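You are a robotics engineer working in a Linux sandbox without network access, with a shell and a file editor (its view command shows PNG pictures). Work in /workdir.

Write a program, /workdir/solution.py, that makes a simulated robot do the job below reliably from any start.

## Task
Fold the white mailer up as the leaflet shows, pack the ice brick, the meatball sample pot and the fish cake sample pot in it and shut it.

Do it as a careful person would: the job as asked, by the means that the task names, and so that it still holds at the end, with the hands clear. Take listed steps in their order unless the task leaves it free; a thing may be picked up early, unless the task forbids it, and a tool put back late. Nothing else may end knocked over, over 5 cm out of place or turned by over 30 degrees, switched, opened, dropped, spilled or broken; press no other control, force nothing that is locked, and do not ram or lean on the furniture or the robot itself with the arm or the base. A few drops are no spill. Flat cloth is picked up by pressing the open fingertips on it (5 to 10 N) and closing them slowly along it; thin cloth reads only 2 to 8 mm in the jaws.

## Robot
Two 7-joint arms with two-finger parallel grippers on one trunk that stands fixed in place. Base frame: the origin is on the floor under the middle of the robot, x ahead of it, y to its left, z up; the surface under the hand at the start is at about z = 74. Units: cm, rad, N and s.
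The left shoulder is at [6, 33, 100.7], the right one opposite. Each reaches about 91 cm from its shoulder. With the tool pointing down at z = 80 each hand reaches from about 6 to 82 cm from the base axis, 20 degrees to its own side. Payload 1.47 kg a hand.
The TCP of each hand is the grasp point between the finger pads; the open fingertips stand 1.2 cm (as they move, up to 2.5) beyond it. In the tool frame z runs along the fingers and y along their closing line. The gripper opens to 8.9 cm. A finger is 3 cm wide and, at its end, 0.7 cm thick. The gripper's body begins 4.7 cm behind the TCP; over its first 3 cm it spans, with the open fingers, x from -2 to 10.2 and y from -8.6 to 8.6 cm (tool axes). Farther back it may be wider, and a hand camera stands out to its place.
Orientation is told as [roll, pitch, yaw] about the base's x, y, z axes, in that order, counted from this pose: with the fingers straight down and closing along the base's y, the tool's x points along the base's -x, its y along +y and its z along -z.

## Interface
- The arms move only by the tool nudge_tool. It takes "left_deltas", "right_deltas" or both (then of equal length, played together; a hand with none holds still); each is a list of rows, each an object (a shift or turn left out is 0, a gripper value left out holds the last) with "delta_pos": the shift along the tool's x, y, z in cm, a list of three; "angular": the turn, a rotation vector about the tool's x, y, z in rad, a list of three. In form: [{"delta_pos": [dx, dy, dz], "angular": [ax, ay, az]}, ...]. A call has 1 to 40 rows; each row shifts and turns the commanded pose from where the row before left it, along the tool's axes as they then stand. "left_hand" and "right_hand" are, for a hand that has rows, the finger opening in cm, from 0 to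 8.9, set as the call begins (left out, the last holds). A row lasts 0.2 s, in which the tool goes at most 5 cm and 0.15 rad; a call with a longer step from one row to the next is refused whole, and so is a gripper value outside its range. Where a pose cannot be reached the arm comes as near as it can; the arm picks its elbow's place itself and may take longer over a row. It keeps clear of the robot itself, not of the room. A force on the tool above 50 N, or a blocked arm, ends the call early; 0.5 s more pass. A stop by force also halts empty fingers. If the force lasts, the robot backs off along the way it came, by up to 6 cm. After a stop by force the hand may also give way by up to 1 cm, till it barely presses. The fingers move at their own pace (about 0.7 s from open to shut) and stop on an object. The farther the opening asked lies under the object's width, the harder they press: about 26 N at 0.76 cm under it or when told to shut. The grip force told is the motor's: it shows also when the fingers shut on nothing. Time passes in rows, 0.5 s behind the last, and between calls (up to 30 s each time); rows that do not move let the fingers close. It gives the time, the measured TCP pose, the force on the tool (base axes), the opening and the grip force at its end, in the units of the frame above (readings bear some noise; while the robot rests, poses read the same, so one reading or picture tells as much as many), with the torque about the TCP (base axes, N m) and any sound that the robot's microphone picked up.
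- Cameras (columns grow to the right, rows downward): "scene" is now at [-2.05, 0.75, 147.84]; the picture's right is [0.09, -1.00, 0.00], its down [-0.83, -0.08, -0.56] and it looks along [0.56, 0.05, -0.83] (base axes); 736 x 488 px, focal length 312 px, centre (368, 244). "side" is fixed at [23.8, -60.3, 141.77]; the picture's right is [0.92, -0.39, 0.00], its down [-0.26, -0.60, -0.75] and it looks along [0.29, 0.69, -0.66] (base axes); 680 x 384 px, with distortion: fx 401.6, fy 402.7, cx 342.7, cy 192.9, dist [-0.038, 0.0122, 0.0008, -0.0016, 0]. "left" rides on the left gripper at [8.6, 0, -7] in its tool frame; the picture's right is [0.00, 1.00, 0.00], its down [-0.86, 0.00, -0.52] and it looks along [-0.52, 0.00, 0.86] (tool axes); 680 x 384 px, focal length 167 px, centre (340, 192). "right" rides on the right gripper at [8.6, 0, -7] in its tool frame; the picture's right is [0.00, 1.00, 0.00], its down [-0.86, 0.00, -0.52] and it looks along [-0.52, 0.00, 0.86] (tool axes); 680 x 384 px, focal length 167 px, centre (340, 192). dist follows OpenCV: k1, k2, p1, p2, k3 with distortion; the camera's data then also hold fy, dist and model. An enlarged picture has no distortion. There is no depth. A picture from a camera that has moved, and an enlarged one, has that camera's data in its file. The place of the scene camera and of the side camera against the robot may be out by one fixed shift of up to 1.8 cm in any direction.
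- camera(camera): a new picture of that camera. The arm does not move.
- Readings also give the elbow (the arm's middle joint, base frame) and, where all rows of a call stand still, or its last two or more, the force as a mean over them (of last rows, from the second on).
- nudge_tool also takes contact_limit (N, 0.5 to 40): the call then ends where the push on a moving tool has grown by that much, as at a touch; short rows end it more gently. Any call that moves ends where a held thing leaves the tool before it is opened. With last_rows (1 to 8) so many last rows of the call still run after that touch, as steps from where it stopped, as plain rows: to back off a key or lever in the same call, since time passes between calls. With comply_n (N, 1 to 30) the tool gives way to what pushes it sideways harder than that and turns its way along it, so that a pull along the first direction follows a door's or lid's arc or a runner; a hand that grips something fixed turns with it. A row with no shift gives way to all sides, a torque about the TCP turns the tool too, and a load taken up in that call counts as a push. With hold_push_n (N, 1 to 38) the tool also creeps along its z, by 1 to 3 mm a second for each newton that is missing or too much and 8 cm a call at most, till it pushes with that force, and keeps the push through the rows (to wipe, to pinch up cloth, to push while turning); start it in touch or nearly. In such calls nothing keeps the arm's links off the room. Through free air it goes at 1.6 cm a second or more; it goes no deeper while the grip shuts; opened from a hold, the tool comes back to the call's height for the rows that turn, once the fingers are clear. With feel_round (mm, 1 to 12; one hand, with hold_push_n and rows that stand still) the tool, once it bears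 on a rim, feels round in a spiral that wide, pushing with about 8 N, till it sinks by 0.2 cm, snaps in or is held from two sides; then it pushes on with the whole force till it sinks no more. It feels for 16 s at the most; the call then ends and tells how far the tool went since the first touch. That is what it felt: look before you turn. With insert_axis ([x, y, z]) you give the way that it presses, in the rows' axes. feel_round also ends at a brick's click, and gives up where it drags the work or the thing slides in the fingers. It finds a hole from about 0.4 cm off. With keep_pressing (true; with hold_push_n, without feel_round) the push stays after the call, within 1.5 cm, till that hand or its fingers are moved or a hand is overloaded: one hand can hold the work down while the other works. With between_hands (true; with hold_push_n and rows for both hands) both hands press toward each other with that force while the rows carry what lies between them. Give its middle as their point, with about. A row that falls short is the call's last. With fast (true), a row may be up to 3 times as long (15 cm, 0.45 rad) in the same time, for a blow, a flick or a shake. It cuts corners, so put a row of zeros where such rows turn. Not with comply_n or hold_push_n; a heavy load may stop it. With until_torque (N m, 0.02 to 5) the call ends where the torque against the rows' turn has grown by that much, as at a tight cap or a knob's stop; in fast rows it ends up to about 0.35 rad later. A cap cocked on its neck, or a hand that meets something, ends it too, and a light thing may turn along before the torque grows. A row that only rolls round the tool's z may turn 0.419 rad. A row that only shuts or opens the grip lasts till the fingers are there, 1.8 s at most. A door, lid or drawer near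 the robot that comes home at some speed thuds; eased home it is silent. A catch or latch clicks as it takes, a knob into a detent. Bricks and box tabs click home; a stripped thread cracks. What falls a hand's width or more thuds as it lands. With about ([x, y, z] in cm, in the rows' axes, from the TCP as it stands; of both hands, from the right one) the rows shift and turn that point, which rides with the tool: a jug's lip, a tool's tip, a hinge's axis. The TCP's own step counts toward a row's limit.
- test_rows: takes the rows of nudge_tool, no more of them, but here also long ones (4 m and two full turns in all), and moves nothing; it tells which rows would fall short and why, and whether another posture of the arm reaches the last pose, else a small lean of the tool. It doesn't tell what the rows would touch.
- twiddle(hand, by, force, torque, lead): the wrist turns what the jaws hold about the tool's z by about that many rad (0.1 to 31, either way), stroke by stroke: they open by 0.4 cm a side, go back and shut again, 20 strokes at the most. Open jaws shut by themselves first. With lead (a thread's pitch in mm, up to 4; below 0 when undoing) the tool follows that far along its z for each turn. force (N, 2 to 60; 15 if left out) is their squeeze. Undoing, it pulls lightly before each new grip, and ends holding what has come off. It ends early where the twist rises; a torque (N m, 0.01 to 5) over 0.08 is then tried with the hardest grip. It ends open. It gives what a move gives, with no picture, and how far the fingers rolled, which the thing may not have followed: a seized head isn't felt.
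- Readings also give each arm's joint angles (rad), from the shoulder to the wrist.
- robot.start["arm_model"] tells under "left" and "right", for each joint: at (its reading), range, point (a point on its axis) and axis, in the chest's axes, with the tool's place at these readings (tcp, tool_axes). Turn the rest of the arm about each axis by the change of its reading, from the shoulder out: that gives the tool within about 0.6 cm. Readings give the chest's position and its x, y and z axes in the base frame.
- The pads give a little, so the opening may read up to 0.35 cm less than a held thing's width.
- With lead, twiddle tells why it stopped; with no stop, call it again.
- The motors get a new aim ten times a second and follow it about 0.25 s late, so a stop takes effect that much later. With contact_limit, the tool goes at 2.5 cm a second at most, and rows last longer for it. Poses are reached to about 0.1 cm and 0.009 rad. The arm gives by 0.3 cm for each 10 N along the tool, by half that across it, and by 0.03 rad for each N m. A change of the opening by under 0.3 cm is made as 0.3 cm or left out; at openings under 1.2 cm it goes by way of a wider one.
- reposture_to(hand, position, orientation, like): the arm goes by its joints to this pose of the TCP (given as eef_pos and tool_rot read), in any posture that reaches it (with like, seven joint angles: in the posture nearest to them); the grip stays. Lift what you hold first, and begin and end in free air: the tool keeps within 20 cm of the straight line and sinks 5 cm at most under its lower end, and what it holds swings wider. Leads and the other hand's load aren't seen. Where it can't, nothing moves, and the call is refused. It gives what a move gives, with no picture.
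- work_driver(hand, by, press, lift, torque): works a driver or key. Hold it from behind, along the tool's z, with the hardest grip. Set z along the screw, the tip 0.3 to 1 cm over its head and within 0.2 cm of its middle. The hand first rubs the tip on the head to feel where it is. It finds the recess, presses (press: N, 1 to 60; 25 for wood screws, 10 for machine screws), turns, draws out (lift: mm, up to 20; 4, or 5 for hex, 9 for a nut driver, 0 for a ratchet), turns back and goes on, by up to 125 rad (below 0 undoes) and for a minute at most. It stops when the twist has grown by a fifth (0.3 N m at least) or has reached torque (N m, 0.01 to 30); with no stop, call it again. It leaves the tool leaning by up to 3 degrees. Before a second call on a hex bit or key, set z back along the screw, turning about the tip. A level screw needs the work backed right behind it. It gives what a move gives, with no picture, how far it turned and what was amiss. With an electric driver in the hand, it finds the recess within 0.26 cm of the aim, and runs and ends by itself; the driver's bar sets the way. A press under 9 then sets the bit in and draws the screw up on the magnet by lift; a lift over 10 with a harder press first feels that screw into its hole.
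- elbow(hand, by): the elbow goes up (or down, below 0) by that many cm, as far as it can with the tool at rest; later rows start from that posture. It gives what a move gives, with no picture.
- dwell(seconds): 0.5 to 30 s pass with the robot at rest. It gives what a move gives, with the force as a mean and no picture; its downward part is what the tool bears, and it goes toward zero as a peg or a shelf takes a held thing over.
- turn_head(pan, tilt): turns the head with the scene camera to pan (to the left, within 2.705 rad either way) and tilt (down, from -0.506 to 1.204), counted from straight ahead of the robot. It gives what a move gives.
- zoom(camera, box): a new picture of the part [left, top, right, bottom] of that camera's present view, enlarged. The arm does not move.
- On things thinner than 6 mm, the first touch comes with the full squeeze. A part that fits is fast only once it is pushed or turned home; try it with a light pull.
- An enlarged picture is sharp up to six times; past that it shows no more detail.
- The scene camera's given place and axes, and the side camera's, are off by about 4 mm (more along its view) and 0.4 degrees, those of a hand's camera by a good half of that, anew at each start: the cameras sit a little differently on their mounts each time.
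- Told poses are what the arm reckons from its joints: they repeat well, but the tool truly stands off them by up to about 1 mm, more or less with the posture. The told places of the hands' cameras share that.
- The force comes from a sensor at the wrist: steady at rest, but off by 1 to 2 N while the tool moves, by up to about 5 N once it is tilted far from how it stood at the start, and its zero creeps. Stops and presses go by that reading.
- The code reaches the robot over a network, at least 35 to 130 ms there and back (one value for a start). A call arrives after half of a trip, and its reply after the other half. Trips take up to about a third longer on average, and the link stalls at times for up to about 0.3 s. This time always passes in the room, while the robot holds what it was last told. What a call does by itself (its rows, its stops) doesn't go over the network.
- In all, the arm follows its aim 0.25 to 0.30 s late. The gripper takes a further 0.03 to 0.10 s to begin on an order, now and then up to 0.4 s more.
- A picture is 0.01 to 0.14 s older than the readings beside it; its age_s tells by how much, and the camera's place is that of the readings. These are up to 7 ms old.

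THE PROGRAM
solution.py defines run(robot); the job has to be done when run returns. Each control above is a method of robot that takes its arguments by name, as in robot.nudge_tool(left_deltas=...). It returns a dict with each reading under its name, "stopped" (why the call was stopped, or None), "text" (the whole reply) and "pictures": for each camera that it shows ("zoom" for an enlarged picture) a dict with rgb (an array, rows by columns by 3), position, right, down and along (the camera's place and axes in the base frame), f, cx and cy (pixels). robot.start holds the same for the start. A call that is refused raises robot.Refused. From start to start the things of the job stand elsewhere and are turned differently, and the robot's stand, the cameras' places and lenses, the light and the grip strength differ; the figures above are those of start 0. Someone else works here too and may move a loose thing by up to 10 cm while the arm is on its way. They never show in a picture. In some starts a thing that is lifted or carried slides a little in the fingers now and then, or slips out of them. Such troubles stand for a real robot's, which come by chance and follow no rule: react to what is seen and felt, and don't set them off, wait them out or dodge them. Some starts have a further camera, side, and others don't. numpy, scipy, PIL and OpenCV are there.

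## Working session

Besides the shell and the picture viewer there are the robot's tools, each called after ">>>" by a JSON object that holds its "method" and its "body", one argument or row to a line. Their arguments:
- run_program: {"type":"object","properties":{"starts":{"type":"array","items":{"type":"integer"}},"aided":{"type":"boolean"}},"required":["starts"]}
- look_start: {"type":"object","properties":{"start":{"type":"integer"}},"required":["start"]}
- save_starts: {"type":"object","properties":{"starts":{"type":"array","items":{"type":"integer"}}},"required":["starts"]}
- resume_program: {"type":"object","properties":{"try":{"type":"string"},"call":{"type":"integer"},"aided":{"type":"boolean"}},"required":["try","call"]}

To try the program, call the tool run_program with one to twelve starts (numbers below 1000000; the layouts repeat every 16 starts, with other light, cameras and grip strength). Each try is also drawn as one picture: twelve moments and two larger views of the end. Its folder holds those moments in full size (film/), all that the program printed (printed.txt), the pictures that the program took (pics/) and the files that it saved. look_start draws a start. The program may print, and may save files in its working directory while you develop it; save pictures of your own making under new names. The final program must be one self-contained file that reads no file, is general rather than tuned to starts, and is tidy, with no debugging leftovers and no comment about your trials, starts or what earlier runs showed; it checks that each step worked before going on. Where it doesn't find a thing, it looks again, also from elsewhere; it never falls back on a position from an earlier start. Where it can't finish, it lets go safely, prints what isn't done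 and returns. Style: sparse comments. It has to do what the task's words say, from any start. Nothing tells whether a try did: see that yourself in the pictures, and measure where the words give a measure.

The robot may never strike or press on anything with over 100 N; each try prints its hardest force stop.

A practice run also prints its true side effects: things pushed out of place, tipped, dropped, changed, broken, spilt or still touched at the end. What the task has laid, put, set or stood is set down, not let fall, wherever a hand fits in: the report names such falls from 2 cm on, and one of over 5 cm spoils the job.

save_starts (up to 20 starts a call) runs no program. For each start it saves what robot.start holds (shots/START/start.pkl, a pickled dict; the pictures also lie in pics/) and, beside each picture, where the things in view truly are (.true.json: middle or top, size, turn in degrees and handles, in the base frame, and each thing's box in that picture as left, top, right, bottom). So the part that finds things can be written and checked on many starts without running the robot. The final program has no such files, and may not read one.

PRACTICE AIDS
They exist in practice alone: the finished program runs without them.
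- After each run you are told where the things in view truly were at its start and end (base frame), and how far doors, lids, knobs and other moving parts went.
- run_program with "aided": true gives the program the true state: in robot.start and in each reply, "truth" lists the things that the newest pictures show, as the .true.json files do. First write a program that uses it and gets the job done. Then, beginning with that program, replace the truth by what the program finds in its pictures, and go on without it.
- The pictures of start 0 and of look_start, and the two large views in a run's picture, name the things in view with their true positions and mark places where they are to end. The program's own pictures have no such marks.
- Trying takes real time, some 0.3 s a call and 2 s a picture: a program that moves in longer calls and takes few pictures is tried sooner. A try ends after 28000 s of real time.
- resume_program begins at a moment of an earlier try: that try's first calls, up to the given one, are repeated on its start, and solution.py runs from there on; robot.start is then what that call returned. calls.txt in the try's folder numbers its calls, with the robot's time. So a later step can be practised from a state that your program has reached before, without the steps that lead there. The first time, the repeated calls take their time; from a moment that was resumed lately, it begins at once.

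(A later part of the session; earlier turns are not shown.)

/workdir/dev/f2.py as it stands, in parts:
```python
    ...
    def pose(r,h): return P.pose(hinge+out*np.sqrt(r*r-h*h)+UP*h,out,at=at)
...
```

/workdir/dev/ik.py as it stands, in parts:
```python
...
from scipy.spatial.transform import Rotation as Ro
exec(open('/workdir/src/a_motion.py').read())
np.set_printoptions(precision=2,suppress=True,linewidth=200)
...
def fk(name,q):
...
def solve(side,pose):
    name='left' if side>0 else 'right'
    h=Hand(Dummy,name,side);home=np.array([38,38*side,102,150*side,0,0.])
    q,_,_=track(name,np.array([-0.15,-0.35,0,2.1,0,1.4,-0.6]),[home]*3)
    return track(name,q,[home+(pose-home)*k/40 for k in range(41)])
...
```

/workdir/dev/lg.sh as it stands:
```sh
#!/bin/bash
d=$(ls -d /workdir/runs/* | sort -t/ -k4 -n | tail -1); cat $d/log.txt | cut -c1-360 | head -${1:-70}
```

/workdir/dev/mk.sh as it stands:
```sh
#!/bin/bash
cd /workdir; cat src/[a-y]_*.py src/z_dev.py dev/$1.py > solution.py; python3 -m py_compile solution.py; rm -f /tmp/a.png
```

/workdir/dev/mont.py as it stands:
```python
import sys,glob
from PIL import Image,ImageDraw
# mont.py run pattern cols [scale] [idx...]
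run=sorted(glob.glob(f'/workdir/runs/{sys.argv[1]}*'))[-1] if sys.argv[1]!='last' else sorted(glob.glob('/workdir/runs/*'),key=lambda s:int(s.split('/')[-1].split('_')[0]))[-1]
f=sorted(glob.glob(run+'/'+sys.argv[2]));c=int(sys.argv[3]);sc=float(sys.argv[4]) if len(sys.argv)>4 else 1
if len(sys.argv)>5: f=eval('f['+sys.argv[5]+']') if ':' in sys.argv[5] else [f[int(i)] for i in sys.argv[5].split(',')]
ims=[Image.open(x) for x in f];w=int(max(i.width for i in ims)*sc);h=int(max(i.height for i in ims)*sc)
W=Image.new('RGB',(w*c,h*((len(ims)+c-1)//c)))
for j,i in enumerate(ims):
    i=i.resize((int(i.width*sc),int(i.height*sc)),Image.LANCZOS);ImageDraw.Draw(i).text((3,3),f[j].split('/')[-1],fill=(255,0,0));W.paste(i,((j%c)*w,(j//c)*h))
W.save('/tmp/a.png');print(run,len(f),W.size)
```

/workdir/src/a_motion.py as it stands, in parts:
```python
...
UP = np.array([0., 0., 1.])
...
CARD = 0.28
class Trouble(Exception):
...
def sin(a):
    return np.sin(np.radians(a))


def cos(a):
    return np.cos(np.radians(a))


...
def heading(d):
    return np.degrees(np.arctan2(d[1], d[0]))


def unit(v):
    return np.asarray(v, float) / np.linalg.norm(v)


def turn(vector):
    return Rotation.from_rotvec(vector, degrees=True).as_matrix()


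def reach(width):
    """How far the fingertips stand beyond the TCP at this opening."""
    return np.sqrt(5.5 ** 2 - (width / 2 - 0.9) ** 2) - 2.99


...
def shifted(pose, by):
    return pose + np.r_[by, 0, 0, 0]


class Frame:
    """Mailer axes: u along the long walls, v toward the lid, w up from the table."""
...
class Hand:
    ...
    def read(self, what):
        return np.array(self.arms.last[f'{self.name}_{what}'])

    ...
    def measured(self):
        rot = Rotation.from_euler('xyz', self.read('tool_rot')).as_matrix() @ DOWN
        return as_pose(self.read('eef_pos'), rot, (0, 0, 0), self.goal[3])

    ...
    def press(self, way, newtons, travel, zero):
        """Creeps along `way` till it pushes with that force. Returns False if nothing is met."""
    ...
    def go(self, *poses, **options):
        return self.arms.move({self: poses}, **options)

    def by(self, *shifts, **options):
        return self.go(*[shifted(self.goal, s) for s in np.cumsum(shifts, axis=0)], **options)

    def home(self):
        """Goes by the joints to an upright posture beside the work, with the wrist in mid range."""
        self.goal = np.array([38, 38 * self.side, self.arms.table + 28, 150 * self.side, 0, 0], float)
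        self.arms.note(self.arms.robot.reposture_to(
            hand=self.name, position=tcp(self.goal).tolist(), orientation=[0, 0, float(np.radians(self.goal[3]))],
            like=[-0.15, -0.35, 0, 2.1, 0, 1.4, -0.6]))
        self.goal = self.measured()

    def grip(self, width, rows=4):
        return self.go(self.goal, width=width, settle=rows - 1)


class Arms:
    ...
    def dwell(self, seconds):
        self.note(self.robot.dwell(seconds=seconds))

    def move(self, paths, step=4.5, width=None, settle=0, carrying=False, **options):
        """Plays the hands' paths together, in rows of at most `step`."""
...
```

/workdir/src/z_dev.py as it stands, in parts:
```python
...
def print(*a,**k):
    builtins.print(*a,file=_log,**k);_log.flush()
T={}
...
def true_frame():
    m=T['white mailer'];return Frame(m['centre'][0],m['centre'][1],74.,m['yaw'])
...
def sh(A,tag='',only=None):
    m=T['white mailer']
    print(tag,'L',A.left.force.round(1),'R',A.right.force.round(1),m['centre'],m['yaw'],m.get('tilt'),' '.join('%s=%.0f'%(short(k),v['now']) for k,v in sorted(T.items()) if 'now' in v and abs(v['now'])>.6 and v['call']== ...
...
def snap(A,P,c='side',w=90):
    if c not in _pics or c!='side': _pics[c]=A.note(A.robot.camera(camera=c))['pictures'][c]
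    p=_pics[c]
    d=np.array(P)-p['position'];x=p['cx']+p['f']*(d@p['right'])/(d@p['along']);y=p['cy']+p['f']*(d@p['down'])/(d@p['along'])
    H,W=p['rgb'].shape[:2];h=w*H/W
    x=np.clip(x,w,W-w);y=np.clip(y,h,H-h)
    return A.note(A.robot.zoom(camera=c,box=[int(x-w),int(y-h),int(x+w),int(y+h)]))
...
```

```bash
cd /workdir && cat > /tmp/c.py <<'E'
import sys;sys.path.insert(0,'/workdir/dev')
from ik import *
from scipy.optimize import nnls
B=Frame(44.2,3.7,74,-1);h=Hand(Dummy,'',-1);X=np.array([1.,0,0])
data=[(h.pose(B(0,-3,.28),X,-B.v*50),[-12,-7.9,36.3],[.03,.02,1.6,0,0,0]),
(h.pose(B(0,-3,.28),X,-B.v*20),[-3.7,-2.9,11.8],[.05,.03,.62]),
(h.pose(B(0,-3,.28),X),[-5.9,-5.3,20.5],[.09,.1,1.12]),
(h.pose(B(3,-12,.1),-B.v),[-1.6,-11.5,3.9],[.07,-.76,-.06])]
def jac(side,p):
    q,e,P=solve(side,p);x,ax,J,P=fk('left' if side>0 else 'right',q)
    return np.array([np.cross(w/20,p[:3]-pp) for pp,w in zip(P,J[3:].T)]).T
M=[];y=[]
for p,F,d in data:
    J=jac(-1,p);M.append(J*(J.T@F));y+=d[:3]
M=np.vstack(M);c,r=nnls(np.vstack([M,1e3*(np.eye(7)[1:]-np.eye(7)[:-1])]),np.r_[y,np.zeros(6)]);print(1/c/100,r,M@c,y)
for x in (35,45,60):
  for y_ in (5,-15):
   for lean in (0,50):
    p=h.pose(np.array([x,y_,74.]),X,(0,-lean,0));J=jac(-1,p);C=J@np.diag(c)@J.T
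    R=turn([0,0,heading(p[:3]-[6,-33,0])]);print(x,y_,lean,(R.T@C@R*10).ravel())
E
python3 /tmp/c.py
```

```text
[ 489.07  452.   1500.05     inf     inf  499.49  499.49] 0.9249806181864887 [ 0.44  0.58  1.42  0.21  0.1   0.42  0.37  0.15  0.77  0.27 -0.6   0.04] [0.03, 0.02, 1.6, 0.05, 0.03, 0.62, 0.09, 0.1, 1.12, 0.07, -0.76, -0.06]
35 5 0 [ 0.24 -0.01  0.24 -0.01  0.72 -0.08  0.24 -0.08  0.36]
35 5 50 [ 0.15 -0.    0.25 -0.    0.78 -0.03  0.25 -0.03  0.44]
35 -15 0 [ 0.25 -0.07  0.18 -0.07  0.37 -0.09  0.18 -0.09  0.18]
35 -15 50 [ 0.14 -0.03  0.19 -0.03  0.47  0.01  0.19  0.01  0.27]
45 5 0 [ 0.27  0.    0.32  0.    0.87 -0.06  0.32 -0.06  0.57]
45 5 50 [ 0.12 -0.02  0.26 -0.02  1.   -0.02  0.26 -0.02  0.54]
45 -15 0 [ 0.28 -0.02  0.26 -0.02  0.56 -0.07  0.26 -0.07  0.36]
45 -15 50 [ 0.14 -0.05  0.21 -0.05  0.68 -0.    0.21 -0.    0.39]
60 5 0 [ 0.3   0.01  0.42  0.01  1.15 -0.03  0.42 -0.03  0.95]
60 5 50 [ 0.15 -0.08  0.31 -0.08  1.31 -0.03  0.31 -0.03  0.8 ]
60 -15 0 [ 0.3   0.    0.37  0.    0.92 -0.03  0.37 -0.03  0.71]
60 -15 50 [ 0.17 -0.09  0.27 -0.09  1.03 -0.02  0.27 -0.02  0.64]/tmp/c.py:15: RuntimeWarning: divide by zero encountered in divide
  M=np.vstack(M);c,r=nnls(np.vstack([M,1e3*(np.eye(7)[1:]-np.eye(7)[:-1])]),np.r_[y,np.zeros(6)]);print(1/c/100,r,M@c,y)
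```

```bash
cd /workdir && python3 - <<'E'
s=open('src/a_motion.py').read()
s=s.replace("""like=[-0.15, -0.35, 0, 2.1, 0, 1.4, -0.6]))
        self.goal = self.measured()
""","""like=[-0.15, -0.35, 0, 2.1, 0, 1.4, -0.6]))
""")
open('src/a_motion.py','w').write(s)
E
cat > dev/f3.py <<'E'
def main(A):
    L,R=A.left,A.right;X=np.array([1.,0,0]);Y=np.array([0,1.,0])
    L.home();R.home();print(L.measured()-L.goal,R.measured()-R.goal)
    B=true_frame();u,v=B.u,B.v
    for H,lean,cam,p in ((R,-v*50,X,B(0,-3,CARD)),(L,v*20,X,B(0,1,CARD)),(L,v*0,X,B(15,1,CARD))):
        H.go(H.pose(p+UP*8,cam,lean),width=0)
        H.go(H.pose(p+UP*1,cam,lean),step=2,settle=2);zero=H.force
        print('lean',lean,H.measured()-H.goal)
        r=unit((p-[6,33*H.side,0])*[1,1,0]);t=np.cross(UP,r);M=np.array([r,t,UP])
        for d in ((0,0,-1.1),(-.1,0,-.3),(-.1,0,-.3),(-.2,0,0),(-.2,0,0),(0,.2,0),(0,-.2,0),(0,0,-.3),(0,0,.3),(.6,0,1.7)):
            H.by(np.array(d)@M,step=.5,settle=2)
            print(d,M@(H.measured()[:3]-p),(M@(H.force-zero)).round(1),T['white mailer']['centre'][:2])
        H.by(UP*8);H.home()
E
dev/mk.sh f3
```

```text
(no output)
```

>>> {"method": "run_program", "body": {
  "starts": [12],
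  "aided": true
}}

```text
start 12: the program ran to its end; ended at 70 s after 44 calls; force stops 0; side effects: none; picture: runs/027_start12/film.png
truly, at the start (base frame, cm): white mailer middle [44.2, 3.7, 74.1], turned -1.0 degrees; ice brick middle [48.2, -25.8, 75.0], turned -89.0 degrees; white mailer inside top [44.2, 4.1, 74.3], turned -1.0 degrees; meatball sample pot middle [48.3, 36.9, 75.1], turned -32.0 degrees; fish cake sample pot middle [33.8, 36.5, 75.1], turned 129.0 degrees; white mailer front wall middle [44.1, -4.1, 74.1], turned to 0.0 degrees (shut 90.0, open 0.0); white mailer right front ear middle [55.3, -4.1, 74.1], turned to -0.0 degrees (shut 90.0, open 0.0); white mailer left front ear middle [32.8, -3.8, 74.1], turned to -0.0 degrees (shut 90.0, open 0.0); white mailer right outer wall middle [56.2, 3.5, 74.1], turned to -0.0 degrees (shut 90.0, open 0.0); white mailer tuck flap middle [44.4, 26.4, 74.1], turned to -0.0 degrees (shut 90.0, open 0.0); white mailer right wall top middle [59.1, 3.5, 74.1], turned to -0.0 degrees (shut 90.0, open 0.0); white mailer left outer wall middle [32.2, 3.8, 74.1], turned to -0.0 degrees (shut 90.0, open 0.0); white mailer right lid wing middle [54.5, 19.1, 74.1], turned to 0.0 degrees (shut 90.0, open 0.0); white mailer back wall middle [44.2, 11.5, 74.1], turned to -0.0 degrees (shut 90.0, open 0.0); white mailer right inner wall middle [62.0, 3.5, 74.1], turned to -0.0 degrees (shut 90.0, open 0.0); white mailer left wall top middle [29.2, 3.9, 74.1], turned to -0.0 degrees (shut 90.0, open 0.0)
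truly, at the end (base frame, cm): white mailer middle [43.7, 3.9, 74.2], turned -1.0 degrees; ice brick middle [48.2, -25.8, 75.0], turned -89.0 degrees; white mailer inside top [43.7, 4.3, 74.3], turned -1.0 degrees; meatball sample pot middle [48.3, 36.9, 75.1], turned -32.0 degrees; fish cake sample pot middle [33.8, 36.5, 75.1], turned 129.0 degrees; white mailer tuck flap middle [44.0, 26.6, 74.2], turned to -0.0 degrees (shut 90.0, open 0.0); white mailer left lid wing middle [33.8, 19.5, 74.2], turned to 0.0 degrees (shut 90.0, open 0.0); white mailer lid middle [43.9, 19.3, 74.2], turned to 0.0 degrees (shut 90.0, open 0.0); white mailer right lid wing middle [54.0, 19.2, 74.2], turned to 0.0 degrees (shut 90.0, open 0.0); white mailer left back ear middle [32.6, 11.7, 74.2], turned to 0.0 degrees (shut 90.0, open 0.0); white mailer back wall middle [43.8, 11.7, 74.1], turned to -0.0 degrees (shut 90.0, open 0.0); white mailer right back ear middle [55.0, 11.4, 74.2], turned to 0.0 degrees (shut 90.0, open 0.0)
truly, parts that move: white mailer front wall turns from 90 (shut) to 0 (open) degrees: 0 at the start, 0 to 0.1 on the way, 0.1 at the end; white mailer right front ear turns from 90 (shut) to 0 (open) degrees: -0 at the start, -0 to -0 on the way, 0 at the end; white mailer left front ear turns from 90 (shut) to 0 (open) degrees: -0 at the start, -0 to -0 on the way, 0 at the end; white mailer right outer wall turns from 90 (shut) to 0 (open) degrees: -0 at the start, -0 to -0 on the way, -0 at the end; white mailer tuck flap turns from 90 (shut) to 0 (open) degrees: -0 at the start, -0 to -0 on the way, -0 at the end; white mailer right wall top turns from 90 (shut) to 0 (open) degrees: -0 at the start, -0 to 0.2 on the way, -0 at the end; white mailer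 left outer wall turns from 90 (shut) to 0 (open) degrees: -0 at the start, -0 to -0 on the way, 0 at the end; white mailer right lid wing turns from 90 (shut) to 0 (open) degrees: 0 at the start, 0 to 0 on the way, 0 at the end
```

```bash
cd /workdir && dev/lg.sh 50
```

```text
[-0.06 -0.06  0.    0.17 -0.16 -0.04] [-0.07  0.   -0.06  0.11  0.09  0.19]
lean [ -0.87 -49.99  -0.  ] [-0.01  0.02 -0.    0.06  0.03  0.27]
(0, 0, -1.1) [0.05 0.   0.44] [-4.6  0.1 10.7] [44.2, 3.7]
(-0.1, 0, -0.3) [0.06 0.   0.43] [-5.1  0.5 16.7] [44.2, 3.7]
(-0.1, 0, -0.3) [0.07 0.   0.43] [-5.2  1.  22.2] [44.2, 3.7]
(-0.2, 0, 0) [0.06 0.   0.44] [-2.2  1.  20.7] [44.2, 3.8]
(-0.2, 0, 0) [0.06 0.01 0.45] [ 2.   0.5 18.3] [44.2, 3.8]
(0, 0.2, 0) [0.07 0.   0.45] [ 2.4 -0.8 18.2] [44.2, 3.7]
(0, -0.2, 0) [0.06 0.   0.45] [ 2.3  0.6 18.3] [44.2, 3.7]
(0, 0, -0.3) [0.06 0.   0.44] [-0.6  1.  25. ] [44.2, 3.7]
(0, 0, 0.3) [ 0.05 -0.    0.45] [ 2.2  0.5 18.2] [44.2, 3.7]
(0.6, 0, 1.7) [-0.01 -0.02  1.01] [-0.2  0.3 -0.2] [44.1, 3.6]
lean [ 0.35 20.    0.  ] [ 0.02  0.03  0.   -0.02  0.12  0.07]
(0, 0, -1.1) [-0.    0.03  0.16] [-1.2  0.5  5. ] [44.1, 3.6]
(-0.1, 0, -0.3) [0.   0.03 0.11] [-1.7 -0.2  9.3] [44.2, 3.6]
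(-0.1, 0, -0.3) [0.04 0.01 0.08] [-3.6  0.2 15.6] [44.2, 3.6]
(-0.2, 0, 0) [0.04 0.01 0.1 ] [ 3.  -0.7 11.4] [44.2, 3.6]
(-0.2, 0, 0) [0.03 0.02 0.1 ] [ 4.7 -1.3 11.7] [44.1, 3.6]
(0, 0.2, 0) [-0.04  0.06  0.08] [ 3.8 -2.4 12.8] [44.1, 3.6]
(0, -0.2, 0) [-0.05  0.06  0.08] [ 3.9  0.1 12.7] [44.1, 3.6]
(0, 0, -0.3) [-0.05  0.06  0.07] [ 2.1 -0.  16.7] [44.1, 3.6]
(0, 0, 0.3) [-0.05  0.06  0.08] [ 3.6  0.  13.1] [44.1, 3.6]
(0.6, 0, 1.7) [-0.07  0.01  1.06] [-0.  -0.3 -0.1] [44.0, 3.7]
lean [0. 0. 0.] [-0.03 -0.02 -0.02 -0.21  0.17 -0.  ]
(0, 0, -1.1) [ 0.03 -0.01  0.06] [-1.8 -0.6  2.8] [44.0, 3.7]
(-0.1, 0, -0.3) [ 0.04 -0.01  0.05] [-1.  -1.1  5.7] [44.0, 3.7]
(-0.1, 0, -0.3) [ 0.04 -0.01  0.05] [-2.4 -0.4 10.2] [44.0, 3.7]
(-0.2, 0, 0) [ 0.04 -0.01  0.05] [ 1.7 -0.2 10. ] [44.0, 3.7]
(-0.2, 0, 0) [-0.06 -0.02  0.07] [ 3.3 -0.9  8.7] [43.9, 3.7]
(0, 0.2, 0) [-0.09 -0.02  0.07] [ 3.3 -2.1  8.9] [43.9, 3.8]
(0, -0.2, 0) [-0.09 -0.02  0.07] [ 2.7 -1.4  9.1] [43.9, 3.8]
(0, 0, -0.3) [-0.09 -0.01  0.07] [-0.7 -0.4 13.2] [43.9, 3.8]
(0, 0, 0.3) [-0.09 -0.01  0.07] [ 1.5 -0.3 10. ] [43.9, 3.8]
(0.6, 0, 1.7) [-0.03 -0.03  0.97] [-0.3  0.2  0.3] [43.7, 3.9]
```

```bash
cd /workdir && cat > src/c_fold.py <<'E'


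def hold_down(hand, point, camera, lean=(0, 0, 0), newtons=28):
    """Presses the shut fingertips straight down on the card at `point`."""
    hand.rest = hand.pose(point + UP * (0.1 + 0.5 * sin(np.linalg.norm(lean))), camera, lean)
    hand.go(shifted(hand.rest, UP), step=2, settle=2)
    zero = hand.force
    # The arm gives outward under load, so the push is aimed toward the shoulder.
    way = -UP - 0.47 * unit((point - [6, 33 * hand.side, 0]) * [1, 1, 0])
    hand.go(hand.rest, shifted(hand.rest, way * newtons / 22), step=0.6, settle=2)
    for _ in range(5):
        load = hand.force - zero
        if abs(load[2] - newtons) < 3 and np.hypot(*load[:2]) < 2.5:
            return
        hand.by(way * np.clip((newtons - load[2]) / 17, -0.8, 0.8) + load * [1, 1, 0] / 22, step=0.6, settle=2)
    if load[2] < newtons / 2:
        raise Trouble('the mailer was not felt under the fingers')


def let_go(hand):
    hand.go(hand.rest, shifted(hand.rest, UP * 1.5), step=0.7)


SPREAD = 5.0


def get_under(hand, hinge, out, length, top, newtons=4.5, side=1):
    """Gets a fingertip under a flat flap whose free edge lies `length` from `hinge` along `out`.
    One finger lifts the edge by friction, then the other, on `side`, slides in below it."""
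    lifter = (-1.5, side * (SPREAD / 2 + 0.4), reach(SPREAD))
    roll = -side * min(20, 7 * top)
    lean = min(30, 8 * top)

    def pose(radius, height, skew, lean, roll):
        face = turn([0, 0, side * skew]) @ out
        point = hinge + out * np.sqrt(radius ** 2 - height ** 2) + UP * height + np.cross(out, UP) * 2 * lifter[1]
        return hand.pose(point, face, face * lean, lifter, roll)

    hand.go(pose(length + 1.5, 4, -4, 0, 0), width=SPREAD)
    hand.go(pose(length + 0.8, 0.6, -4, 0, 0), step=2, settle=2)
    zero = hand.force
    hand.by(UP * -0.6, step=0.3)
    if not hand.press(-UP, 4, 1, zero):
        raise Trouble('the table was not felt')
    hand.by(UP * (hand.measured()[2] + 0.07 - hand.goal[2]), -out * 0.5, step=0.3, settle=2)
    if not hand.press(-out, newtons, 2, zero):
        raise Trouble('the edge of a flap was not felt')
    offset = hand.goal - pose(length, 0, -4, 0, 0)
    sh(hand.arms, 'edge %s %s' % (offset[:3], hand.measured()[:3] - hand.goal[:3]))
    steps = [(0, 0.1, -5, 0, 0), (0.01, 0.25, -6, 0, roll / 4), (0.02, 0.5, -8, 0, roll / 2), (0.04, 0.75, -10, 0, roll * 0.75),
             (0.06, 1, -10, 0, roll), (0.06, 1, -10, lean, roll), (0, 1, 6, lean, roll)]
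    hand.go(*[pose(length - less, part * top, *rest) + offset for less, part, *rest in steps], step=0.7)
    sh(hand.arms, 'walk')


def pusher(hand, hinge, out, width=SPREAD, side=1):
    """Poses that put the corner of one fingertip on the outside of a flap standing at an angle."""
    face = turn([0, 0, side * 6]) @ out

    def pose(angle, radius=4.6):
        point = hinge + UP * CARD / 2 + (out * cos(angle) + UP * sin(angle)) * radius \
            + (out * sin(angle) - UP * cos(angle)) * CARD / 2
        lean = min(35, 170 - angle, 20 * point[2] - 20 * hinge[2] - 10)
        return hand.pose(point, face, face * lean, (-1.5, -side * (width / 2 + 0.4), reach(width)))
    return pose


def sweep(pose, start, end):
    return [pose(a) for a in np.linspace(start, end, int(abs(end - start) / 10) + 2)]
E
cat > dev/f1.py <<'E'
def main(A):
    L,R=A.left,A.right;X=np.array([1.,0,0]);Y=np.array([0,1.,0])
    L.home();R.home()
    B=true_frame();u,v=B.u,B.v
    P,H=L,R
    A.move({P:[P.pose(B(0,27,12),v)],H:[H.pose(B(0,-6,12),u,-v*50)]},width=0)
    hold_down(H,B(0,-3,CARD),u,-v*50);sh(A,'hold')
    get_under(P,B(-2,5.15,0),v,19.85,4)
    arc=pusher(P,B(-2,5.15,0),v)
    P.go(arc(11,18.3),arc(30,18.3),arc(45,18.1),arc(60,17.5),arc(75,12),arc(82,7),*sweep(arc,88,132),step=.9);sh(A,'132')
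    P.go(*sweep(arc,132,58),step=1.5);sh(A,'rel')
    let_go(H);hold_down(H,B(0,-8,CARD),u,-v*50);sh(A,'hold')
    P.go(*sweep(arc,58,146),step=.9);sh(A,'146');snap(A,B(0,0,8),'side',110)
    A.dwell(10);sh(A,'146')
    P.go(*sweep(arc,146,75),step=1.2);sh(A,'rel')
    let_go(H)
    A.move({P:[shifted(P.goal,v*6+UP*4),P.pose(B(0,16,27),u),P.pose(B(0,5,25),u)],H:[shifted(H.goal,-v*8+UP*4),H.pose(B(-3.5,-17,8),-v,-v*25)]});sh(A,'free')
    P,H=R,L
    B=true_frame();a=T['back wall']['now']
    def top(a,r): return H.pose(B(0,5.15+r*cos(a),r*sin(a)),u,v*(90-a))
    H.go(top(a,23),top(a,17.3),width=7,step=2);H.grip(0);sh(A,'pinch')
    H.go(*[top(a-d,17.3) for d in (6,12,18,24)],step=1.2);sh(A,'tip')
    arc=pusher(P,B(-3.5,-5.15,0),-v,0)
    P.go(shifted(arc(25),-v*4),arc(25),step=2);sh(A,'under');snap(A,B(0,0,8),'side',110)
    H.grip(6);sh(A,'open')
    H.go(top(a-18,23),H.pose(B(5.5,-1,24),u),step=3)
    H.go(H.pose(B(5.5,-.3,8),u),width=0);sh(A,'down')
    H.go(H.pose(B(5.5,.6,2),u),step=2)
    hold_down(H,B(5.5,.8,CARD),u);sh(A,'hold')
    P.go(*sweep(arc,25,90),step=.9);sh(A,'90')
    P.go(*sweep(arc,90,144),step=.9);sh(A,'144')
    snap(A,B(0,0,8),'scene',110)
    A.dwell(10)
    P.go(*sweep(arc,144,75),step=1.2);sh(A,'rel')
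    let_go(H);A.move({H:[H.pose(B(5.5,-1,10),u),H.pose(B(5.5,-1,24),u)],P:[shifted(P.goal,-v*8+UP*6)]});sh(A,'free')
E
dev/mk.sh f1
```

```text
(no output)
```

>>> {"method": "run_program", "body": {
  "starts": [12],
  "aided": true
}}

```text
start 12: the program ran to its end; ended at 118 s after 50 calls; force stops 0; side effects: none; picture: runs/028_start12/film.png
truly, at the start (base frame, cm): white mailer middle [44.2, 3.7, 74.1], turned -1.0 degrees; ice brick middle [48.2, -25.8, 75.0], turned -89.0 degrees; white mailer inside top [44.2, 4.1, 74.3], turned -1.0 degrees; meatball sample pot middle [48.3, 36.9, 75.1], turned -32.0 degrees; fish cake sample pot middle [33.8, 36.5, 75.1], turned 129.0 degrees; white mailer front wall middle [44.1, -4.1, 74.1], turned to 0.0 degrees (shut 90.0, open 0.0); white mailer right front ear middle [55.3, -4.1, 74.1], turned to -0.0 degrees (shut 90.0, open 0.0); white mailer left front ear middle [32.8, -3.8, 74.1], turned to -0.0 degrees (shut 90.0, open 0.0); white mailer right outer wall middle [56.2, 3.5, 74.1], turned to -0.0 degrees (shut 90.0, open 0.0); white mailer tuck flap middle [44.4, 26.4, 74.1], turned to -0.0 degrees (shut 90.0, open 0.0); white mailer right wall top middle [59.1, 3.5, 74.1], turned to -0.0 degrees (shut 90.0, open 0.0); white mailer left outer wall middle [32.2, 3.8, 74.1], turned to -0.0 degrees (shut 90.0, open 0.0); white mailer right lid wing middle [54.5, 19.1, 74.1], turned to 0.0 degrees (shut 90.0, open 0.0); white mailer back wall middle [44.2, 11.5, 74.1], turned to -0.0 degrees (shut 90.0, open 0.0); white mailer right inner wall middle [62.0, 3.5, 74.1], turned to -0.0 degrees (shut 90.0, open 0.0); white mailer left wall top middle [29.2, 3.9, 74.1], turned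 to -0.0 degrees (shut 90.0, open 0.0)
truly, at the end (base frame, cm): white mailer middle [44.1, 3.9, 74.1], turned -2.0 degrees; ice brick middle [48.2, -25.8, 75.0], turned -89.0 degrees; white mailer inside top [44.1, 4.3, 74.3], turned -2.0 degrees; meatball sample pot middle [48.3, 36.9, 75.1], turned -32.0 degrees; fish cake sample pot middle [33.8, 36.5, 75.1], turned 129.0 degrees; white mailer front wall middle [43.9, -1.7, 76.7], turned to 81.2 degrees (shut 90.0, open 0.0); white mailer tuck flap middle [44.5, 14.4, 90.9], turned to 0.4 degrees (shut 90.0, open 0.0); white mailer left front ear middle [32.6, -1.3, 76.6], turned to -1.2 degrees (shut 90.0, open 0.0); white mailer right lid wing middle [54.5, 11.8, 84.0], turned to -0.0 degrees (shut 90.0, open 0.0); white mailer lid middle [44.4, 12.2, 83.9], turned to 0.1 degrees (shut 90.0, open 0.0); white mailer right front ear middle [55.1, -2.1, 76.6], turned to -1.2 degrees (shut 90.0, open 0.0); white mailer left outer wall middle [32.1, 4.3, 74.2], turned to 0.1 degrees (shut 90.0, open 0.0); white mailer left wall top middle [29.1, 4.5, 74.2], turned to -0.0 degrees (shut 90.0, open 0.0); white mailer left lid wing middle [34.3, 12.6, 84.0], turned to -0.0 degrees (shut 90.0, open 0.0); white mailer back wall middle [44.3, 9.8, 76.7], turned to 72.0 degrees (shut 90.0, open 0.0); white mailer right back ear middle [55.5, 9.4, 76.5], turned to -1.0 degrees (shut 90.0, open 0.0)
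truly, parts that move: white mailer front wall turns from 90 (shut) to 0 (open) degrees: 0 at the start, 0 to 137 on the way, 81.2 at the end; white mailer right front ear turns from 90 (shut) to 0 (open) degrees: -0 at the start, -4.9 to 0.1 on the way, -1.2 at the end; white mailer left front ear turns from 90 (shut) to 0 (open) degrees: -0 at the start, -4.9 to 0.1 on the way, -1.2 at the end; white mailer right outer wall turns from 90 (shut) to 0 (open) degrees: -0 at the start, -0 to 1.1 on the way, 0.3 at the end; white mailer tuck flap turns from 90 (shut) to 0 (open) degrees: -0 at the start, -0.4 to 2.4 on the way, 0.4 at the end; white mailer right wall top turns from 90 (shut) to 0 (open) degrees: -0 at the start, -0 to -0 on the way, -0 at the end; white mailer left outer wall turns from 90 (shut) to 0 (open) degrees: -0 at the start, -0 to 0.7 on the way, 0.1 at the end; white mailer right lid wing turns from 90 (shut) to 0 (open) degrees: 0 at the start, 0 to 0 on the way, -0 at the end
```

```bash
cd /workdir && dev/lg.sh 50; python3 dev/mont.py last 'pics/*zoom.png' 3 0.6
```

```text
hold L [-0.1  0.4 -0.3] R [-1.6 -1.5 29.1] [44.2, 3.7, 74.1] -1.0 0 
edge [-0.   -0.14  0.1 ] [-0.02  0.26 -0.01] L [-0.7  5.6  1.9] R [-1.5 -1.6 29.1] [44.2, 3.7, 74.1] -1.0 0 
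walk L [0.7 5.6 1. ] R [-1.4 -1.3 28.7] [44.2, 3.7, 74.1] -1.0 0 BW=7 lid=8 TF=2
132 L [0.2 3.6 1.2] R [-0.2 -1.2 28.7] [44.2, 3.7, 74.1] -1.0 0 BW=131 FW=1 lid=1 TF=1
rel L [-0.1  0.1  0.9] R [-0.4 -1.5 28.8] [44.2, 3.7, 74.1] -1.0 0 BW=70 FW=1 lid=1 TF=1
hold L [-0.1  0.1  0.7] R [-2.3  1.  29.3] [44.2, 3.5, 74.2] -1.0 0 BW=69 lid=1 TF=1
146 L [-3.   7.7  7.4] R [-1.8  0.8 28.8] [44.2, 3.5, 74.1] -1.0 0 BW=139 LBE=-4 lid=1 RBE=-4 TF=1
146 L [-1.5  5.3  4.8] R [-2.1  0.6 29. ] [44.2, 3.5, 74.1] -1.0 0 BW=142 LBE=-11 lid=1 RBE=-11 TF=1
rel L [0.2 0.3 0.3] R [-2.4  0.3 29.6] [44.2, 3.5, 74.1] -1.0 0 BW=83 LBE=-1 lid=1 RBE=-1 TF=1
free L [0.1 0.1 0.1] R [-0.5 -0.4 -0.4] [44.2, 3.5, 74.2] -1.0 0 BW=83 lid=1 TF=1
pinch L [0.1 0.4 0. ] R [-0.4 -0.3 -0.1] [44.0, 3.3, 74.2] -1.0 0 BW=82 LBE=-1 lid=1 RBE=-1
tip L [0.7 0.1 0.5] R [-0.5 -0.5  0. ] [44.1, 3.6, 75.4] -1.0 14 BW=72 LBE=-1 LOW=1 RBE=-1
under L [-0.1  0.3  0.3] R [-0.5 -0.8 -0.6] [44.1, 3.5, 75.4] -1.0 14 BW=72 LOW=1
open L [0.  0.5 0.2] R [-0.3 -0.8 -0.1] [44.1, 3.5, 75.3] -1.0 13 BW=72 LOW=1
down L [-0.2  0.2  0.6] R [ 0.  -0.7 -0.3] [44.2, 3.7, 75.2] -1.0 12 BW=72 LOW=1 RBE=-1
hold L [ 1.7 -1.  25.5] R [-0.9 -3.2 -3.4] [44.1, 3.8, 74.1] -2.0 0 BW=72 FW=24 LOW=1 RBE=-1 ROW=1
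90 L [ 1.8 -0.9 25.4] R [-0.8 -4.7  1.9] [44.1, 3.8, 74.1] -2.0 0 BW=72 FW=83 LOW=1 RBE=-1 ROW=1
144 L [ 1.5 -0.6 26. ] R [-1.6 -5.5  4. ] [44.1, 3.8, 74.1] -2.0 0 BW=72 FW=137 LFE=-3 RBE=-1 RFE=-3
rel L [ 1.6 -0.2 25.8] R [-0.3 -0.6  0.1] [44.1, 3.9, 74.1] -2.0 0 BW=72 FW=81 LFE=-1 RBE=-1 RFE=-1
free L [ 0.2  0.6 -0.4] R [-0.2 -0.2 -0.2] [44.1, 3.9, 74.1] -2.0 0 BW=72 FW=81 LFE=-1 RBE=-1 RFE=-1
/workdir/runs/028_start12 3 (1323, 292)
```

View /tmp/a.png

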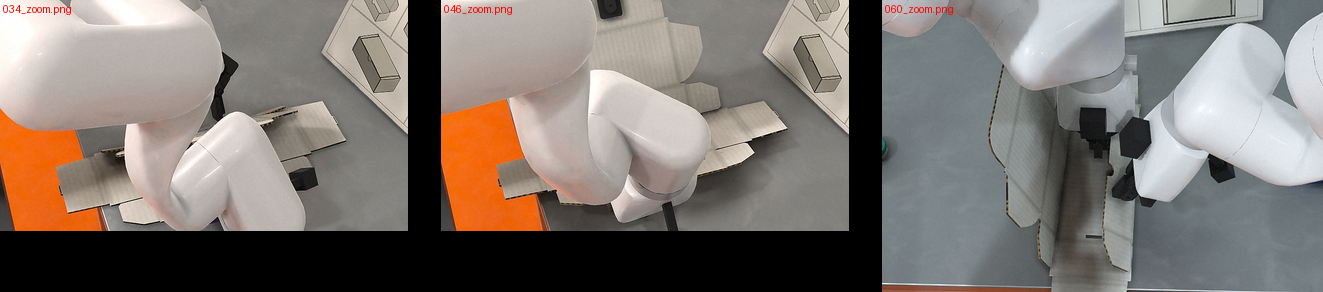

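```bash
cd /workdir && tail -14 runs/028_start12/calls.txt | cut -c1-150; cat > dev/f2.py <<'E'
def main(A):
    L,R=A.left,A.right
    P,H=R,L
    B=true_frame();u,v=B.u,B.v
    arc=pusher(P,B(-3.5,-5.15,0),-v,0)
    H.go(H.pose(B(5.5,-1,10),u),H.pose(B(5.5,.6,2),u))
    hold_down(H,B(5.5,.8,CARD),u);sh(A,'hold')
    P.go(arc(70),*sweep(arc,70,144),step=1.2);sh(A,'144')
    A.dwell(30);sh(A,'30s');A.dwell(30);sh(A,'60s')
    P.go(*sweep(arc,144,75),step=1.2);sh(A,'rel')
    for a in (150,156,162):
        P.go(*sweep(arc,75,a),step=1.2);sh(A,a)
        A.dwell(12);sh(A,'12s')
        P.go(*sweep(arc,a,75),step=1.2);sh(A,'rel')
    A.dwell(20);sh(A,'20s')
    let_go(H);H.go(H.pose(B(5.5,-1,10),u),H.pose(B(5.5,-1,24),u));sh(A,'free')
    H.go(H.pose(B(0,22,26),v),H.pose(B(0,17,7),v,v*35))
    arc=pusher(H,B(0,5.15,0),v,0)
    H.go(arc(55,9),arc(65,5),arc(100),step=1.2);sh(A,'100')
    H.go(arc(65,5),step=1.2);sh(A,'rel')
E
dev/mk.sh f2
```

```text
37 87.4 s nudge_tool
38 89.5 s nudge_tool
39 91.7 s nudge_tool
40 92.9 s nudge_tool
41 94.9 s nudge_tool
42 96.1 s nudge_tool
43 98.5 s nudge_tool
44 100.8 s nudge_tool
45 100.9 s camera
46 100.9 s zoom
47 111.5 s dwell
48 113.9 s nudge_tool
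49 115.7 s nudge_tool
50 117.7 s nudge_tool
```

>>> {"method": "resume_program", "body": {
  "try": "028_start12",
  "call": 50,
  "aided": true
}}

```text
start 12: the program ran to its end; ended at 281 s after 24 calls; force stops 0; side effects: sample box front is still touched; picture: runs/029_start12/film.png
truly, at the start (base frame, cm): white mailer middle [44.2, 3.7, 74.1], turned -1.0 degrees; ice brick middle [48.2, -25.8, 75.0], turned -89.0 degrees; white mailer inside top [44.2, 4.1, 74.3], turned -1.0 degrees; meatball sample pot middle [48.3, 36.9, 75.1], turned -32.0 degrees; fish cake sample pot middle [33.8, 36.5, 75.1], turned 129.0 degrees; white mailer front wall middle [44.1, -4.1, 74.1], turned to 0.0 degrees (shut 90.0, open 0.0); white mailer right front ear middle [55.3, -4.1, 74.1], turned to -0.0 degrees (shut 90.0, open 0.0); white mailer left front ear middle [32.8, -3.8, 74.1], turned to -0.0 degrees (shut 90.0, open 0.0); white mailer right outer wall middle [56.2, 3.5, 74.1], turned to -0.0 degrees (shut 90.0, open 0.0); white mailer tuck flap middle [44.4, 26.4, 74.1], turned to -0.0 degrees (shut 90.0, open 0.0); white mailer right wall top middle [59.1, 3.5, 74.1], turned to -0.0 degrees (shut 90.0, open 0.0); white mailer left outer wall middle [32.2, 3.8, 74.1], turned to -0.0 degrees (shut 90.0, open 0.0); white mailer right lid wing middle [54.5, 19.1, 74.1], turned to 0.0 degrees (shut 90.0, open 0.0); white mailer back wall middle [44.2, 11.5, 74.1], turned to -0.0 degrees (shut 90.0, open 0.0); white mailer right inner wall middle [62.0, 3.5, 74.1], turned to -0.0 degrees (shut 90.0, open 0.0); white mailer left wall top middle [29.2, 3.9, 74.1], turned to -0.0 degrees (shut 90.0, open 0.0)
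truly, at the end (base frame, cm): white mailer middle [44.1, 2.6, 74.1], turned -4.0 degrees; ice brick middle [48.2, -25.8, 75.0], turned -89.0 degrees; white mailer inside top [44.1, 3.0, 74.3], turned -4.0 degrees; meatball sample pot middle [48.3, 36.9, 75.1], turned -32.0 degrees; fish cake sample pot middle [33.8, 36.5, 75.1], turned 129.0 degrees; white mailer front wall middle [43.7, -2.5, 76.8], turned to 89.8 degrees (shut 90.0, open 0.0); white mailer back wall middle [44.4, 8.1, 76.8], turned to 82.7 degrees (shut 90.0, open 0.0); white mailer lid middle [44.5, 9.1, 84.4], turned to 0.0 degrees (shut 90.0, open 0.0); white mailer left front ear middle [32.6, -2.6, 76.7], turned to -21.5 degrees (shut 90.0, open 0.0); white mailer left lid wing middle [34.4, 9.8, 84.4], turned to -0.0 degrees (shut 90.0, open 0.0); white mailer right lid wing middle [54.6, 8.4, 84.4], turned to -0.0 degrees (shut 90.0, open 0.0); white mailer tuck flap middle [44.5, 10.0, 91.6], turned to 0.3 degrees (shut 90.0, open 0.0); white mailer left back ear middle [33.2, 8.9, 76.6], turned to -0.9 degrees (shut 90.0, open 0.0); white mailer left outer wall middle [32.1, 3.4, 74.2], turned to 0.0 degrees (shut 90.0, open 0.0); white mailer right back ear middle [55.6, 7.4, 76.6], turned to -0.9 degrees (shut 90.0, open 0.0); white mailer right front ear middle [54.7, -4.0, 76.7], turned to -21.5 degrees (shut 90.0, open 0.0)
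truly, parts that move: white mailer front wall turns from 90 (shut) to 0 (open) degrees: 0 at the start, 0 to 149.8 on the way, 89.8 at the end; white mailer right front ear turns from 90 (shut) to 0 (open) degrees: -0 at the start, -41.1 to 0.1 on the way, -21.5 at the end; white mailer left front ear turns from 90 (shut) to 0 (open) degrees: -0 at the start, -41.1 to 0.1 on the way, -21.5 at the end; white mailer right outer wall turns from 90 (shut) to 0 (open) degrees: -0 at the start, -0 to 1.1 on the way, 0.2 at the end; white mailer tuck flap turns from 90 (shut) to 0 (open) degrees: -0 at the start, -0.4 to 2.4 on the way, 0.3 at the end; white mailer right wall top turns from 90 (shut) to 0 (open) degrees: -0 at the start, -0 to -0 on the way, -0 at the end; white mailer left outer wall turns from 90 (shut) to 0 (open) degrees: -0 at the start, -0 to 0.7 on the way, 0 at the end; white mailer right lid wing turns from 90 (shut) to 0 (open) degrees: 0 at the start, 0 to 0 on the way, -0 at the end
```

```bash
cd /workdir && dev/lg.sh 50
```

```text
hold L [-0.3  0.5 27.2] R [-0.5 -0.5 -0.1] [44.1, 3.9, 74.1] -2.0 0 BW=72 FW=81 LBE=-1 LFE=-1 RBE=-1 RFE=-1
144 L [-0.1  0.8 27.2] R [-1.9 -7.4  4.4] [44.1, 3.9, 74.1] -2.0 0 BW=72 FW=139 LFE=-8 RBE=-1 RFE=-8
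30s L [-0.1  1.5 27.3] R [-1.2 -5.3  3.2] [44.1, 4.0, 74.1] -3.0 0 BW=72 FW=140 LFE=-11 RBE=-1 RFE=-11
60s L [ 0.1  1.6 27.4] R [-0.8 -4.7  3.3] [44.1, 4.0, 74.1] -3.0 0 BW=72 FW=140 LFE=-11 RBE=-1 RFE=-11
rel L [ 0.   1.8 27.3] R [-0.1 -0.4 -0.2] [44.1, 4.0, 74.1] -3.0 0 BW=72 FW=83 LFE=-1 RBE=-1 RFE=-1
150 L [ 1.4  1.7 26.7] R [-2.8 -8.5  7.7] [44.1, 4.0, 74.1] -3.0 0 BW=72 FW=142 LFE=-14 RBE=-1 RFE=-14
12s L [ 1.1  1.8 26.7] R [-1.3 -6.4  5.9] [44.1, 4.1, 74.1] -3.0 0 BW=72 FW=144 LFE=-22 RBE=-1 RFE=-22
rel L [ 1.   2.  27.3] R [-0.7 -0.4 -0.1] [44.1, 4.1, 74.1] -3.0 0 BW=72 FW=86 LFE=-9 RBE=-1 RFE=-9
156 L [ 1.2  1.6 26.6] R [-3.1 -9.  10.2] [44.1, 4.1, 74.1] -3.0 0 BW=72 FW=146 LBE=-1 LFE=-26 RBE=-1 RFE=-26
12s L [ 1.   2.3 27.1] R [-1.6 -6.3  7.5] [44.1, 4.1, 74.1] -3.0 0 BW=72 FW=149 LBE=-1 LFE=-38 RBE=-1 RFE=-38
rel L [ 1.1  2.2 27. ] R [-0.3 -0.3  0.4] [44.1, 4.1, 74.1] -3.0 0 BW=72 FW=89 LFE=-20 RBE=-1 RFE=-20
162 L [ 1.1  2.9 26.9] R [ -6.4 -11.5  16.4] [44.1, 4.1, 74.1] -3.0 0 BW=72 FW=150 LBE=-1 LFE=-39 RBE=-1 RFE=-39
12s L [ 1.3  3.6 27. ] R [ -5.1 -10.3  15.5] [44.1, 4.2, 74.1] -3.0 0 BW=72 FW=150 LBE=-1 LFE=-41 RBE=-1 RFE=-41
rel L [ 0.7  2.9 27.1] R [-0.4 -0.4  0.1] [44.1, 4.2, 74.1] -3.0 0 BW=72 FW=90 LFE=-22 RBE=-1 RFE=-22
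20s L [ 0.8  2.5 27.3] R [-0.5 -0.1  0.1] [44.1, 4.2, 74.1] -4.0 0 BW=72 FW=90 LFE=-22 RBE=-1 RFE=-22
free L [-0.2  0.7  0. ] R [-0.3 -0.7  0. ] [44.1, 4.1, 74.1] -4.0 0 BW=72 FW=90 LBE=-1 LFE=-22 RFE=-22
100 L [-0.1  1.  -0.1] R [-0.7 -1.  -0.1] [44.1, 2.6, 74.2] -4.0 0 BW=85 FW=90 LBE=-1 LFE=-22 RBE=-1 RFE=-22
rel L [-0.4  0.5  0.2] R [-0.6 -0.4  0.2] [44.1, 2.6, 74.1] -4.0 0 BW=83 FW=90 LBE=-1 LFE=-22 RBE=-1 RFE=-22
```

```bash
cd /workdir && cat >> src/c_fold.py <<'E'


def ear_pusher(hand, box, s, t, wall):
    """Poses that push an ear round its upright crease, low down, with the wrist out to the side."""
    out, back = box.u * s, box.v * t
    root = box(s * 9, t * (5.15 + 1.1 * cos(wall)), 1.2)

    def pose(angle, off=0.):
        along = out * cos(angle) - back * sin(angle)
        normal = out * sin(angle) + back * cos(angle)
        corner = np.interp(angle, (85, 95), (-1.5, 1.5))
        point = root + along * np.interp(angle, (85, 95), (3.7, 2.9)) + normal * (CARD / 2 + off) - back * corner
        return hand.pose(point + out * 0.26 - UP * 0.3, -box.v, out * 50)
    return pose


def roller(hand, box, s):
    """Poses of the open hand whose inner finger rolls the inner wall over the top of the outer one."""
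    def pose(angle, width):
        pivot, radius = (9.33, 4.2) if angle <= 90 else (8.65, 3.52)
        u = pivot - radius * sin(angle) + cos(angle) * CARD / 2 + np.interp(angle, (70, 110), (0.4, 0))
        w = 5.45 + radius * cos(angle) + sin(angle) * CARD / 2
        return hand.pose(box(s * (u + width / 2), -0.3, w), -box.v, at=(0, 0, reach(width)))
    return pose
E
cat > dev/f2.py <<'E'
def main(A):
    L,R=A.left,A.right
    P,H=R,L
    B=true_frame();u,v=B.u,B.v
    H.by(v*-2+UP*6);H.home()
    a=T['front wall']['now']
    def grasp(B,up=0): return P.pose(B(0,-5.15-2*cos(a),2+up),B.u,-B.v*(90-a))
    P.go(grasp(B,6),width=5);P.go(grasp(B),step=2);P.grip(0);sh(A,'pinch')
    C=Frame(44,0,74,90)
    P.go(*[grasp(Frame(*(B.origin+(C.origin-B.origin)*k),B.yaw+(90-B.yaw)*k)) for k in np.linspace(0,1,10)],step=1.5);sh(A,'turned')
    P.grip(4);P.by(UP*8);sh(A,'off')
    B=true_frame();u,v=B.u,B.v
    s=1;P,H=L,R
    H.go(H.pose(B(-s*5.5,-1,12),-u*s,-u*s*15),width=0)
    hold_down(H,B(-s*5.5,-.3,CARD),-u*s,-u*s*15);sh(A,'hold')
    P.go(P.pose(B(s*20,0,14),-v,u*s*50),width=0)
    for t,name in ((1,'back wall'),(-1,'front wall')):
        e=ear_pusher(P,B,s,t,T[name]['now'])
        P.go(shifted(e(0,1.5),u*s*4+UP*2),e(0,1.5),step=3)
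        P.go(*sweep(e,0,85),step=.9);sh(A,'85')
        P.go(*sweep(e,95,140),step=.9);sh(A,'140');snap(A,B(s*9,0,3),'right',150)
        A.dwell(8)
        P.go(*sweep(e,140,95),shifted(e(95),u*s*3),shifted(e(95),u*s*8+UP*2),step=1.2);sh(A,'rel')
    snap(A,B(s*9,0,3),'left',150)
E
dev/mk.sh f2
```

```text
(no output)
```

>>> {"method": "resume_program", "body": {
  "try": "028_start12",
  "call": 50,
  "aided": true
}}

```text
start 12: the program ran to its end; ended at 187 s after 29 calls; force stops 0; side effects: sample box is still touched; picture: runs/030_start12/film.png
truly, at the start (base frame, cm): white mailer middle [44.2, 3.7, 74.1], turned -1.0 degrees; ice brick middle [48.2, -25.8, 75.0], turned -89.0 degrees; white mailer inside top [44.2, 4.1, 74.3], turned -1.0 degrees; meatball sample pot middle [48.3, 36.9, 75.1], turned -32.0 degrees; fish cake sample pot middle [33.8, 36.5, 75.1], turned 129.0 degrees; white mailer front wall middle [44.1, -4.1, 74.1], turned to 0.0 degrees (shut 90.0, open 0.0); white mailer right front ear middle [55.3, -4.1, 74.1], turned to -0.0 degrees (shut 90.0, open 0.0); white mailer left front ear middle [32.8, -3.8, 74.1], turned to -0.0 degrees (shut 90.0, open 0.0); white mailer right outer wall middle [56.2, 3.5, 74.1], turned to -0.0 degrees (shut 90.0, open 0.0); white mailer tuck flap middle [44.4, 26.4, 74.1], turned to -0.0 degrees (shut 90.0, open 0.0); white mailer right wall top middle [59.1, 3.5, 74.1], turned to -0.0 degrees (shut 90.0, open 0.0); white mailer left outer wall middle [32.2, 3.8, 74.1], turned to -0.0 degrees (shut 90.0, open 0.0); white mailer right lid wing middle [54.5, 19.1, 74.1], turned to 0.0 degrees (shut 90.0, open 0.0); white mailer back wall middle [44.2, 11.5, 74.1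], turned to -0.0 degrees (shut 90.0, open 0.0); white mailer right inner wall middle [62.0, 3.5, 74.1], turned to -0.0 degrees (shut 90.0, open 0.0); white mailer left wall top middle [29.2, 3.9, 74.1], turned to -0.0 degrees (shut 90.0, open 0.0)
truly, at the end (base frame, cm): white mailer middle [44.2, -0.2, 74.1], turned 90.0 degrees; ice brick middle [48.2, -25.8, 75.0], turned -89.0 degrees; meatball sample pot middle [48.3, 36.9, 75.1], turned -32.0 degrees; fish cake sample pot middle [33.8, 36.5, 75.1], turned 129.0 degrees; white mailer right inner wall middle [44.2, 17.7, 74.2], turned to -0.0 degrees (shut 90.0, open 0.0); white mailer right wall top middle [44.2, 14.8, 74.2], turned to -0.0 degrees (shut 90.0, open 0.0); white mailer left outer wall middle [44.1, -12.2, 74.2], turned to 0.2 degrees (shut 90.0, open 0.0); white mailer left front ear middle [49.9, -11.5, 76.6], turned to -1.2 degrees (shut 90.0, open 0.0); white mailer left back ear middle [38.2, -11.4, 76.6], turned to -0.9 degrees (shut 90.0, open 0.0); white mailer right outer wall middle [44.2, 11.8, 74.2], turned to 0.2 degrees (shut 90.0, open 0.0); white mailer front wall middle [49.9, -0.2, 76.7], turned to 76.9 degrees (shut 90.0, open 0.0); white mailer back wall middle [38.3, -0.2, 76.7], turned to 74.2 degrees (shut 90.0, open 0.0); white mailer left wall top middle [44.1, -15.2, 74.2], turned to -0.0 degrees (shut 90.0, open 0.0); white mailer right front ear middle [47.8, 9.1, 77.1], turned to 81.0 degrees (shut 90.0, open 0.0); white mailer right back ear middle [40.5, 9.0, 77.2], turned to 85.3 degrees (shut 90.0, open 0.0); white mailer left lid wing middle [36.1, -10.3, 84.1], turned to -0.0 degrees (shut 90.0, open 0.0)
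truly, parts that move: white mailer front wall turns from 90 (shut) to 0 (open) degrees: 0 at the start, 0 to 81.2 on the way, 76.9 at the end; white mailer right front ear turns from 90 (shut) to 0 (open) degrees: -0 at the start, -1.2 to 137.8 on the way, 81 at the end; white mailer left front ear turns from 90 (shut) to 0 (open) degrees: -0 at the start, -1.2 to -0 on the way, -1.2 at the end; white mailer right outer wall turns from 90 (shut) to 0 (open) degrees: -0 at the start, -0 to 0.3 on the way, 0.2 at the end; white mailer tuck flap turns from 90 (shut) to 0 (open) degrees: -0 at the start, -0 to 0.4 on the way, 0.4 at the end; white mailer right wall top turns from 90 (shut) to 0 (open) degrees: -0 at the start, -0 to -0 on the way, -0 at the end; white mailer left outer wall turns from 90 (shut) to 0 (open) degrees: -0 at the start, -0 to 0.2 on the way, 0.2 at the end; white mailer right lid wing turns from 90 (shut) to 0 (open) degrees: 0 at the start, 0 to 0 on the way, -0 at the end
```

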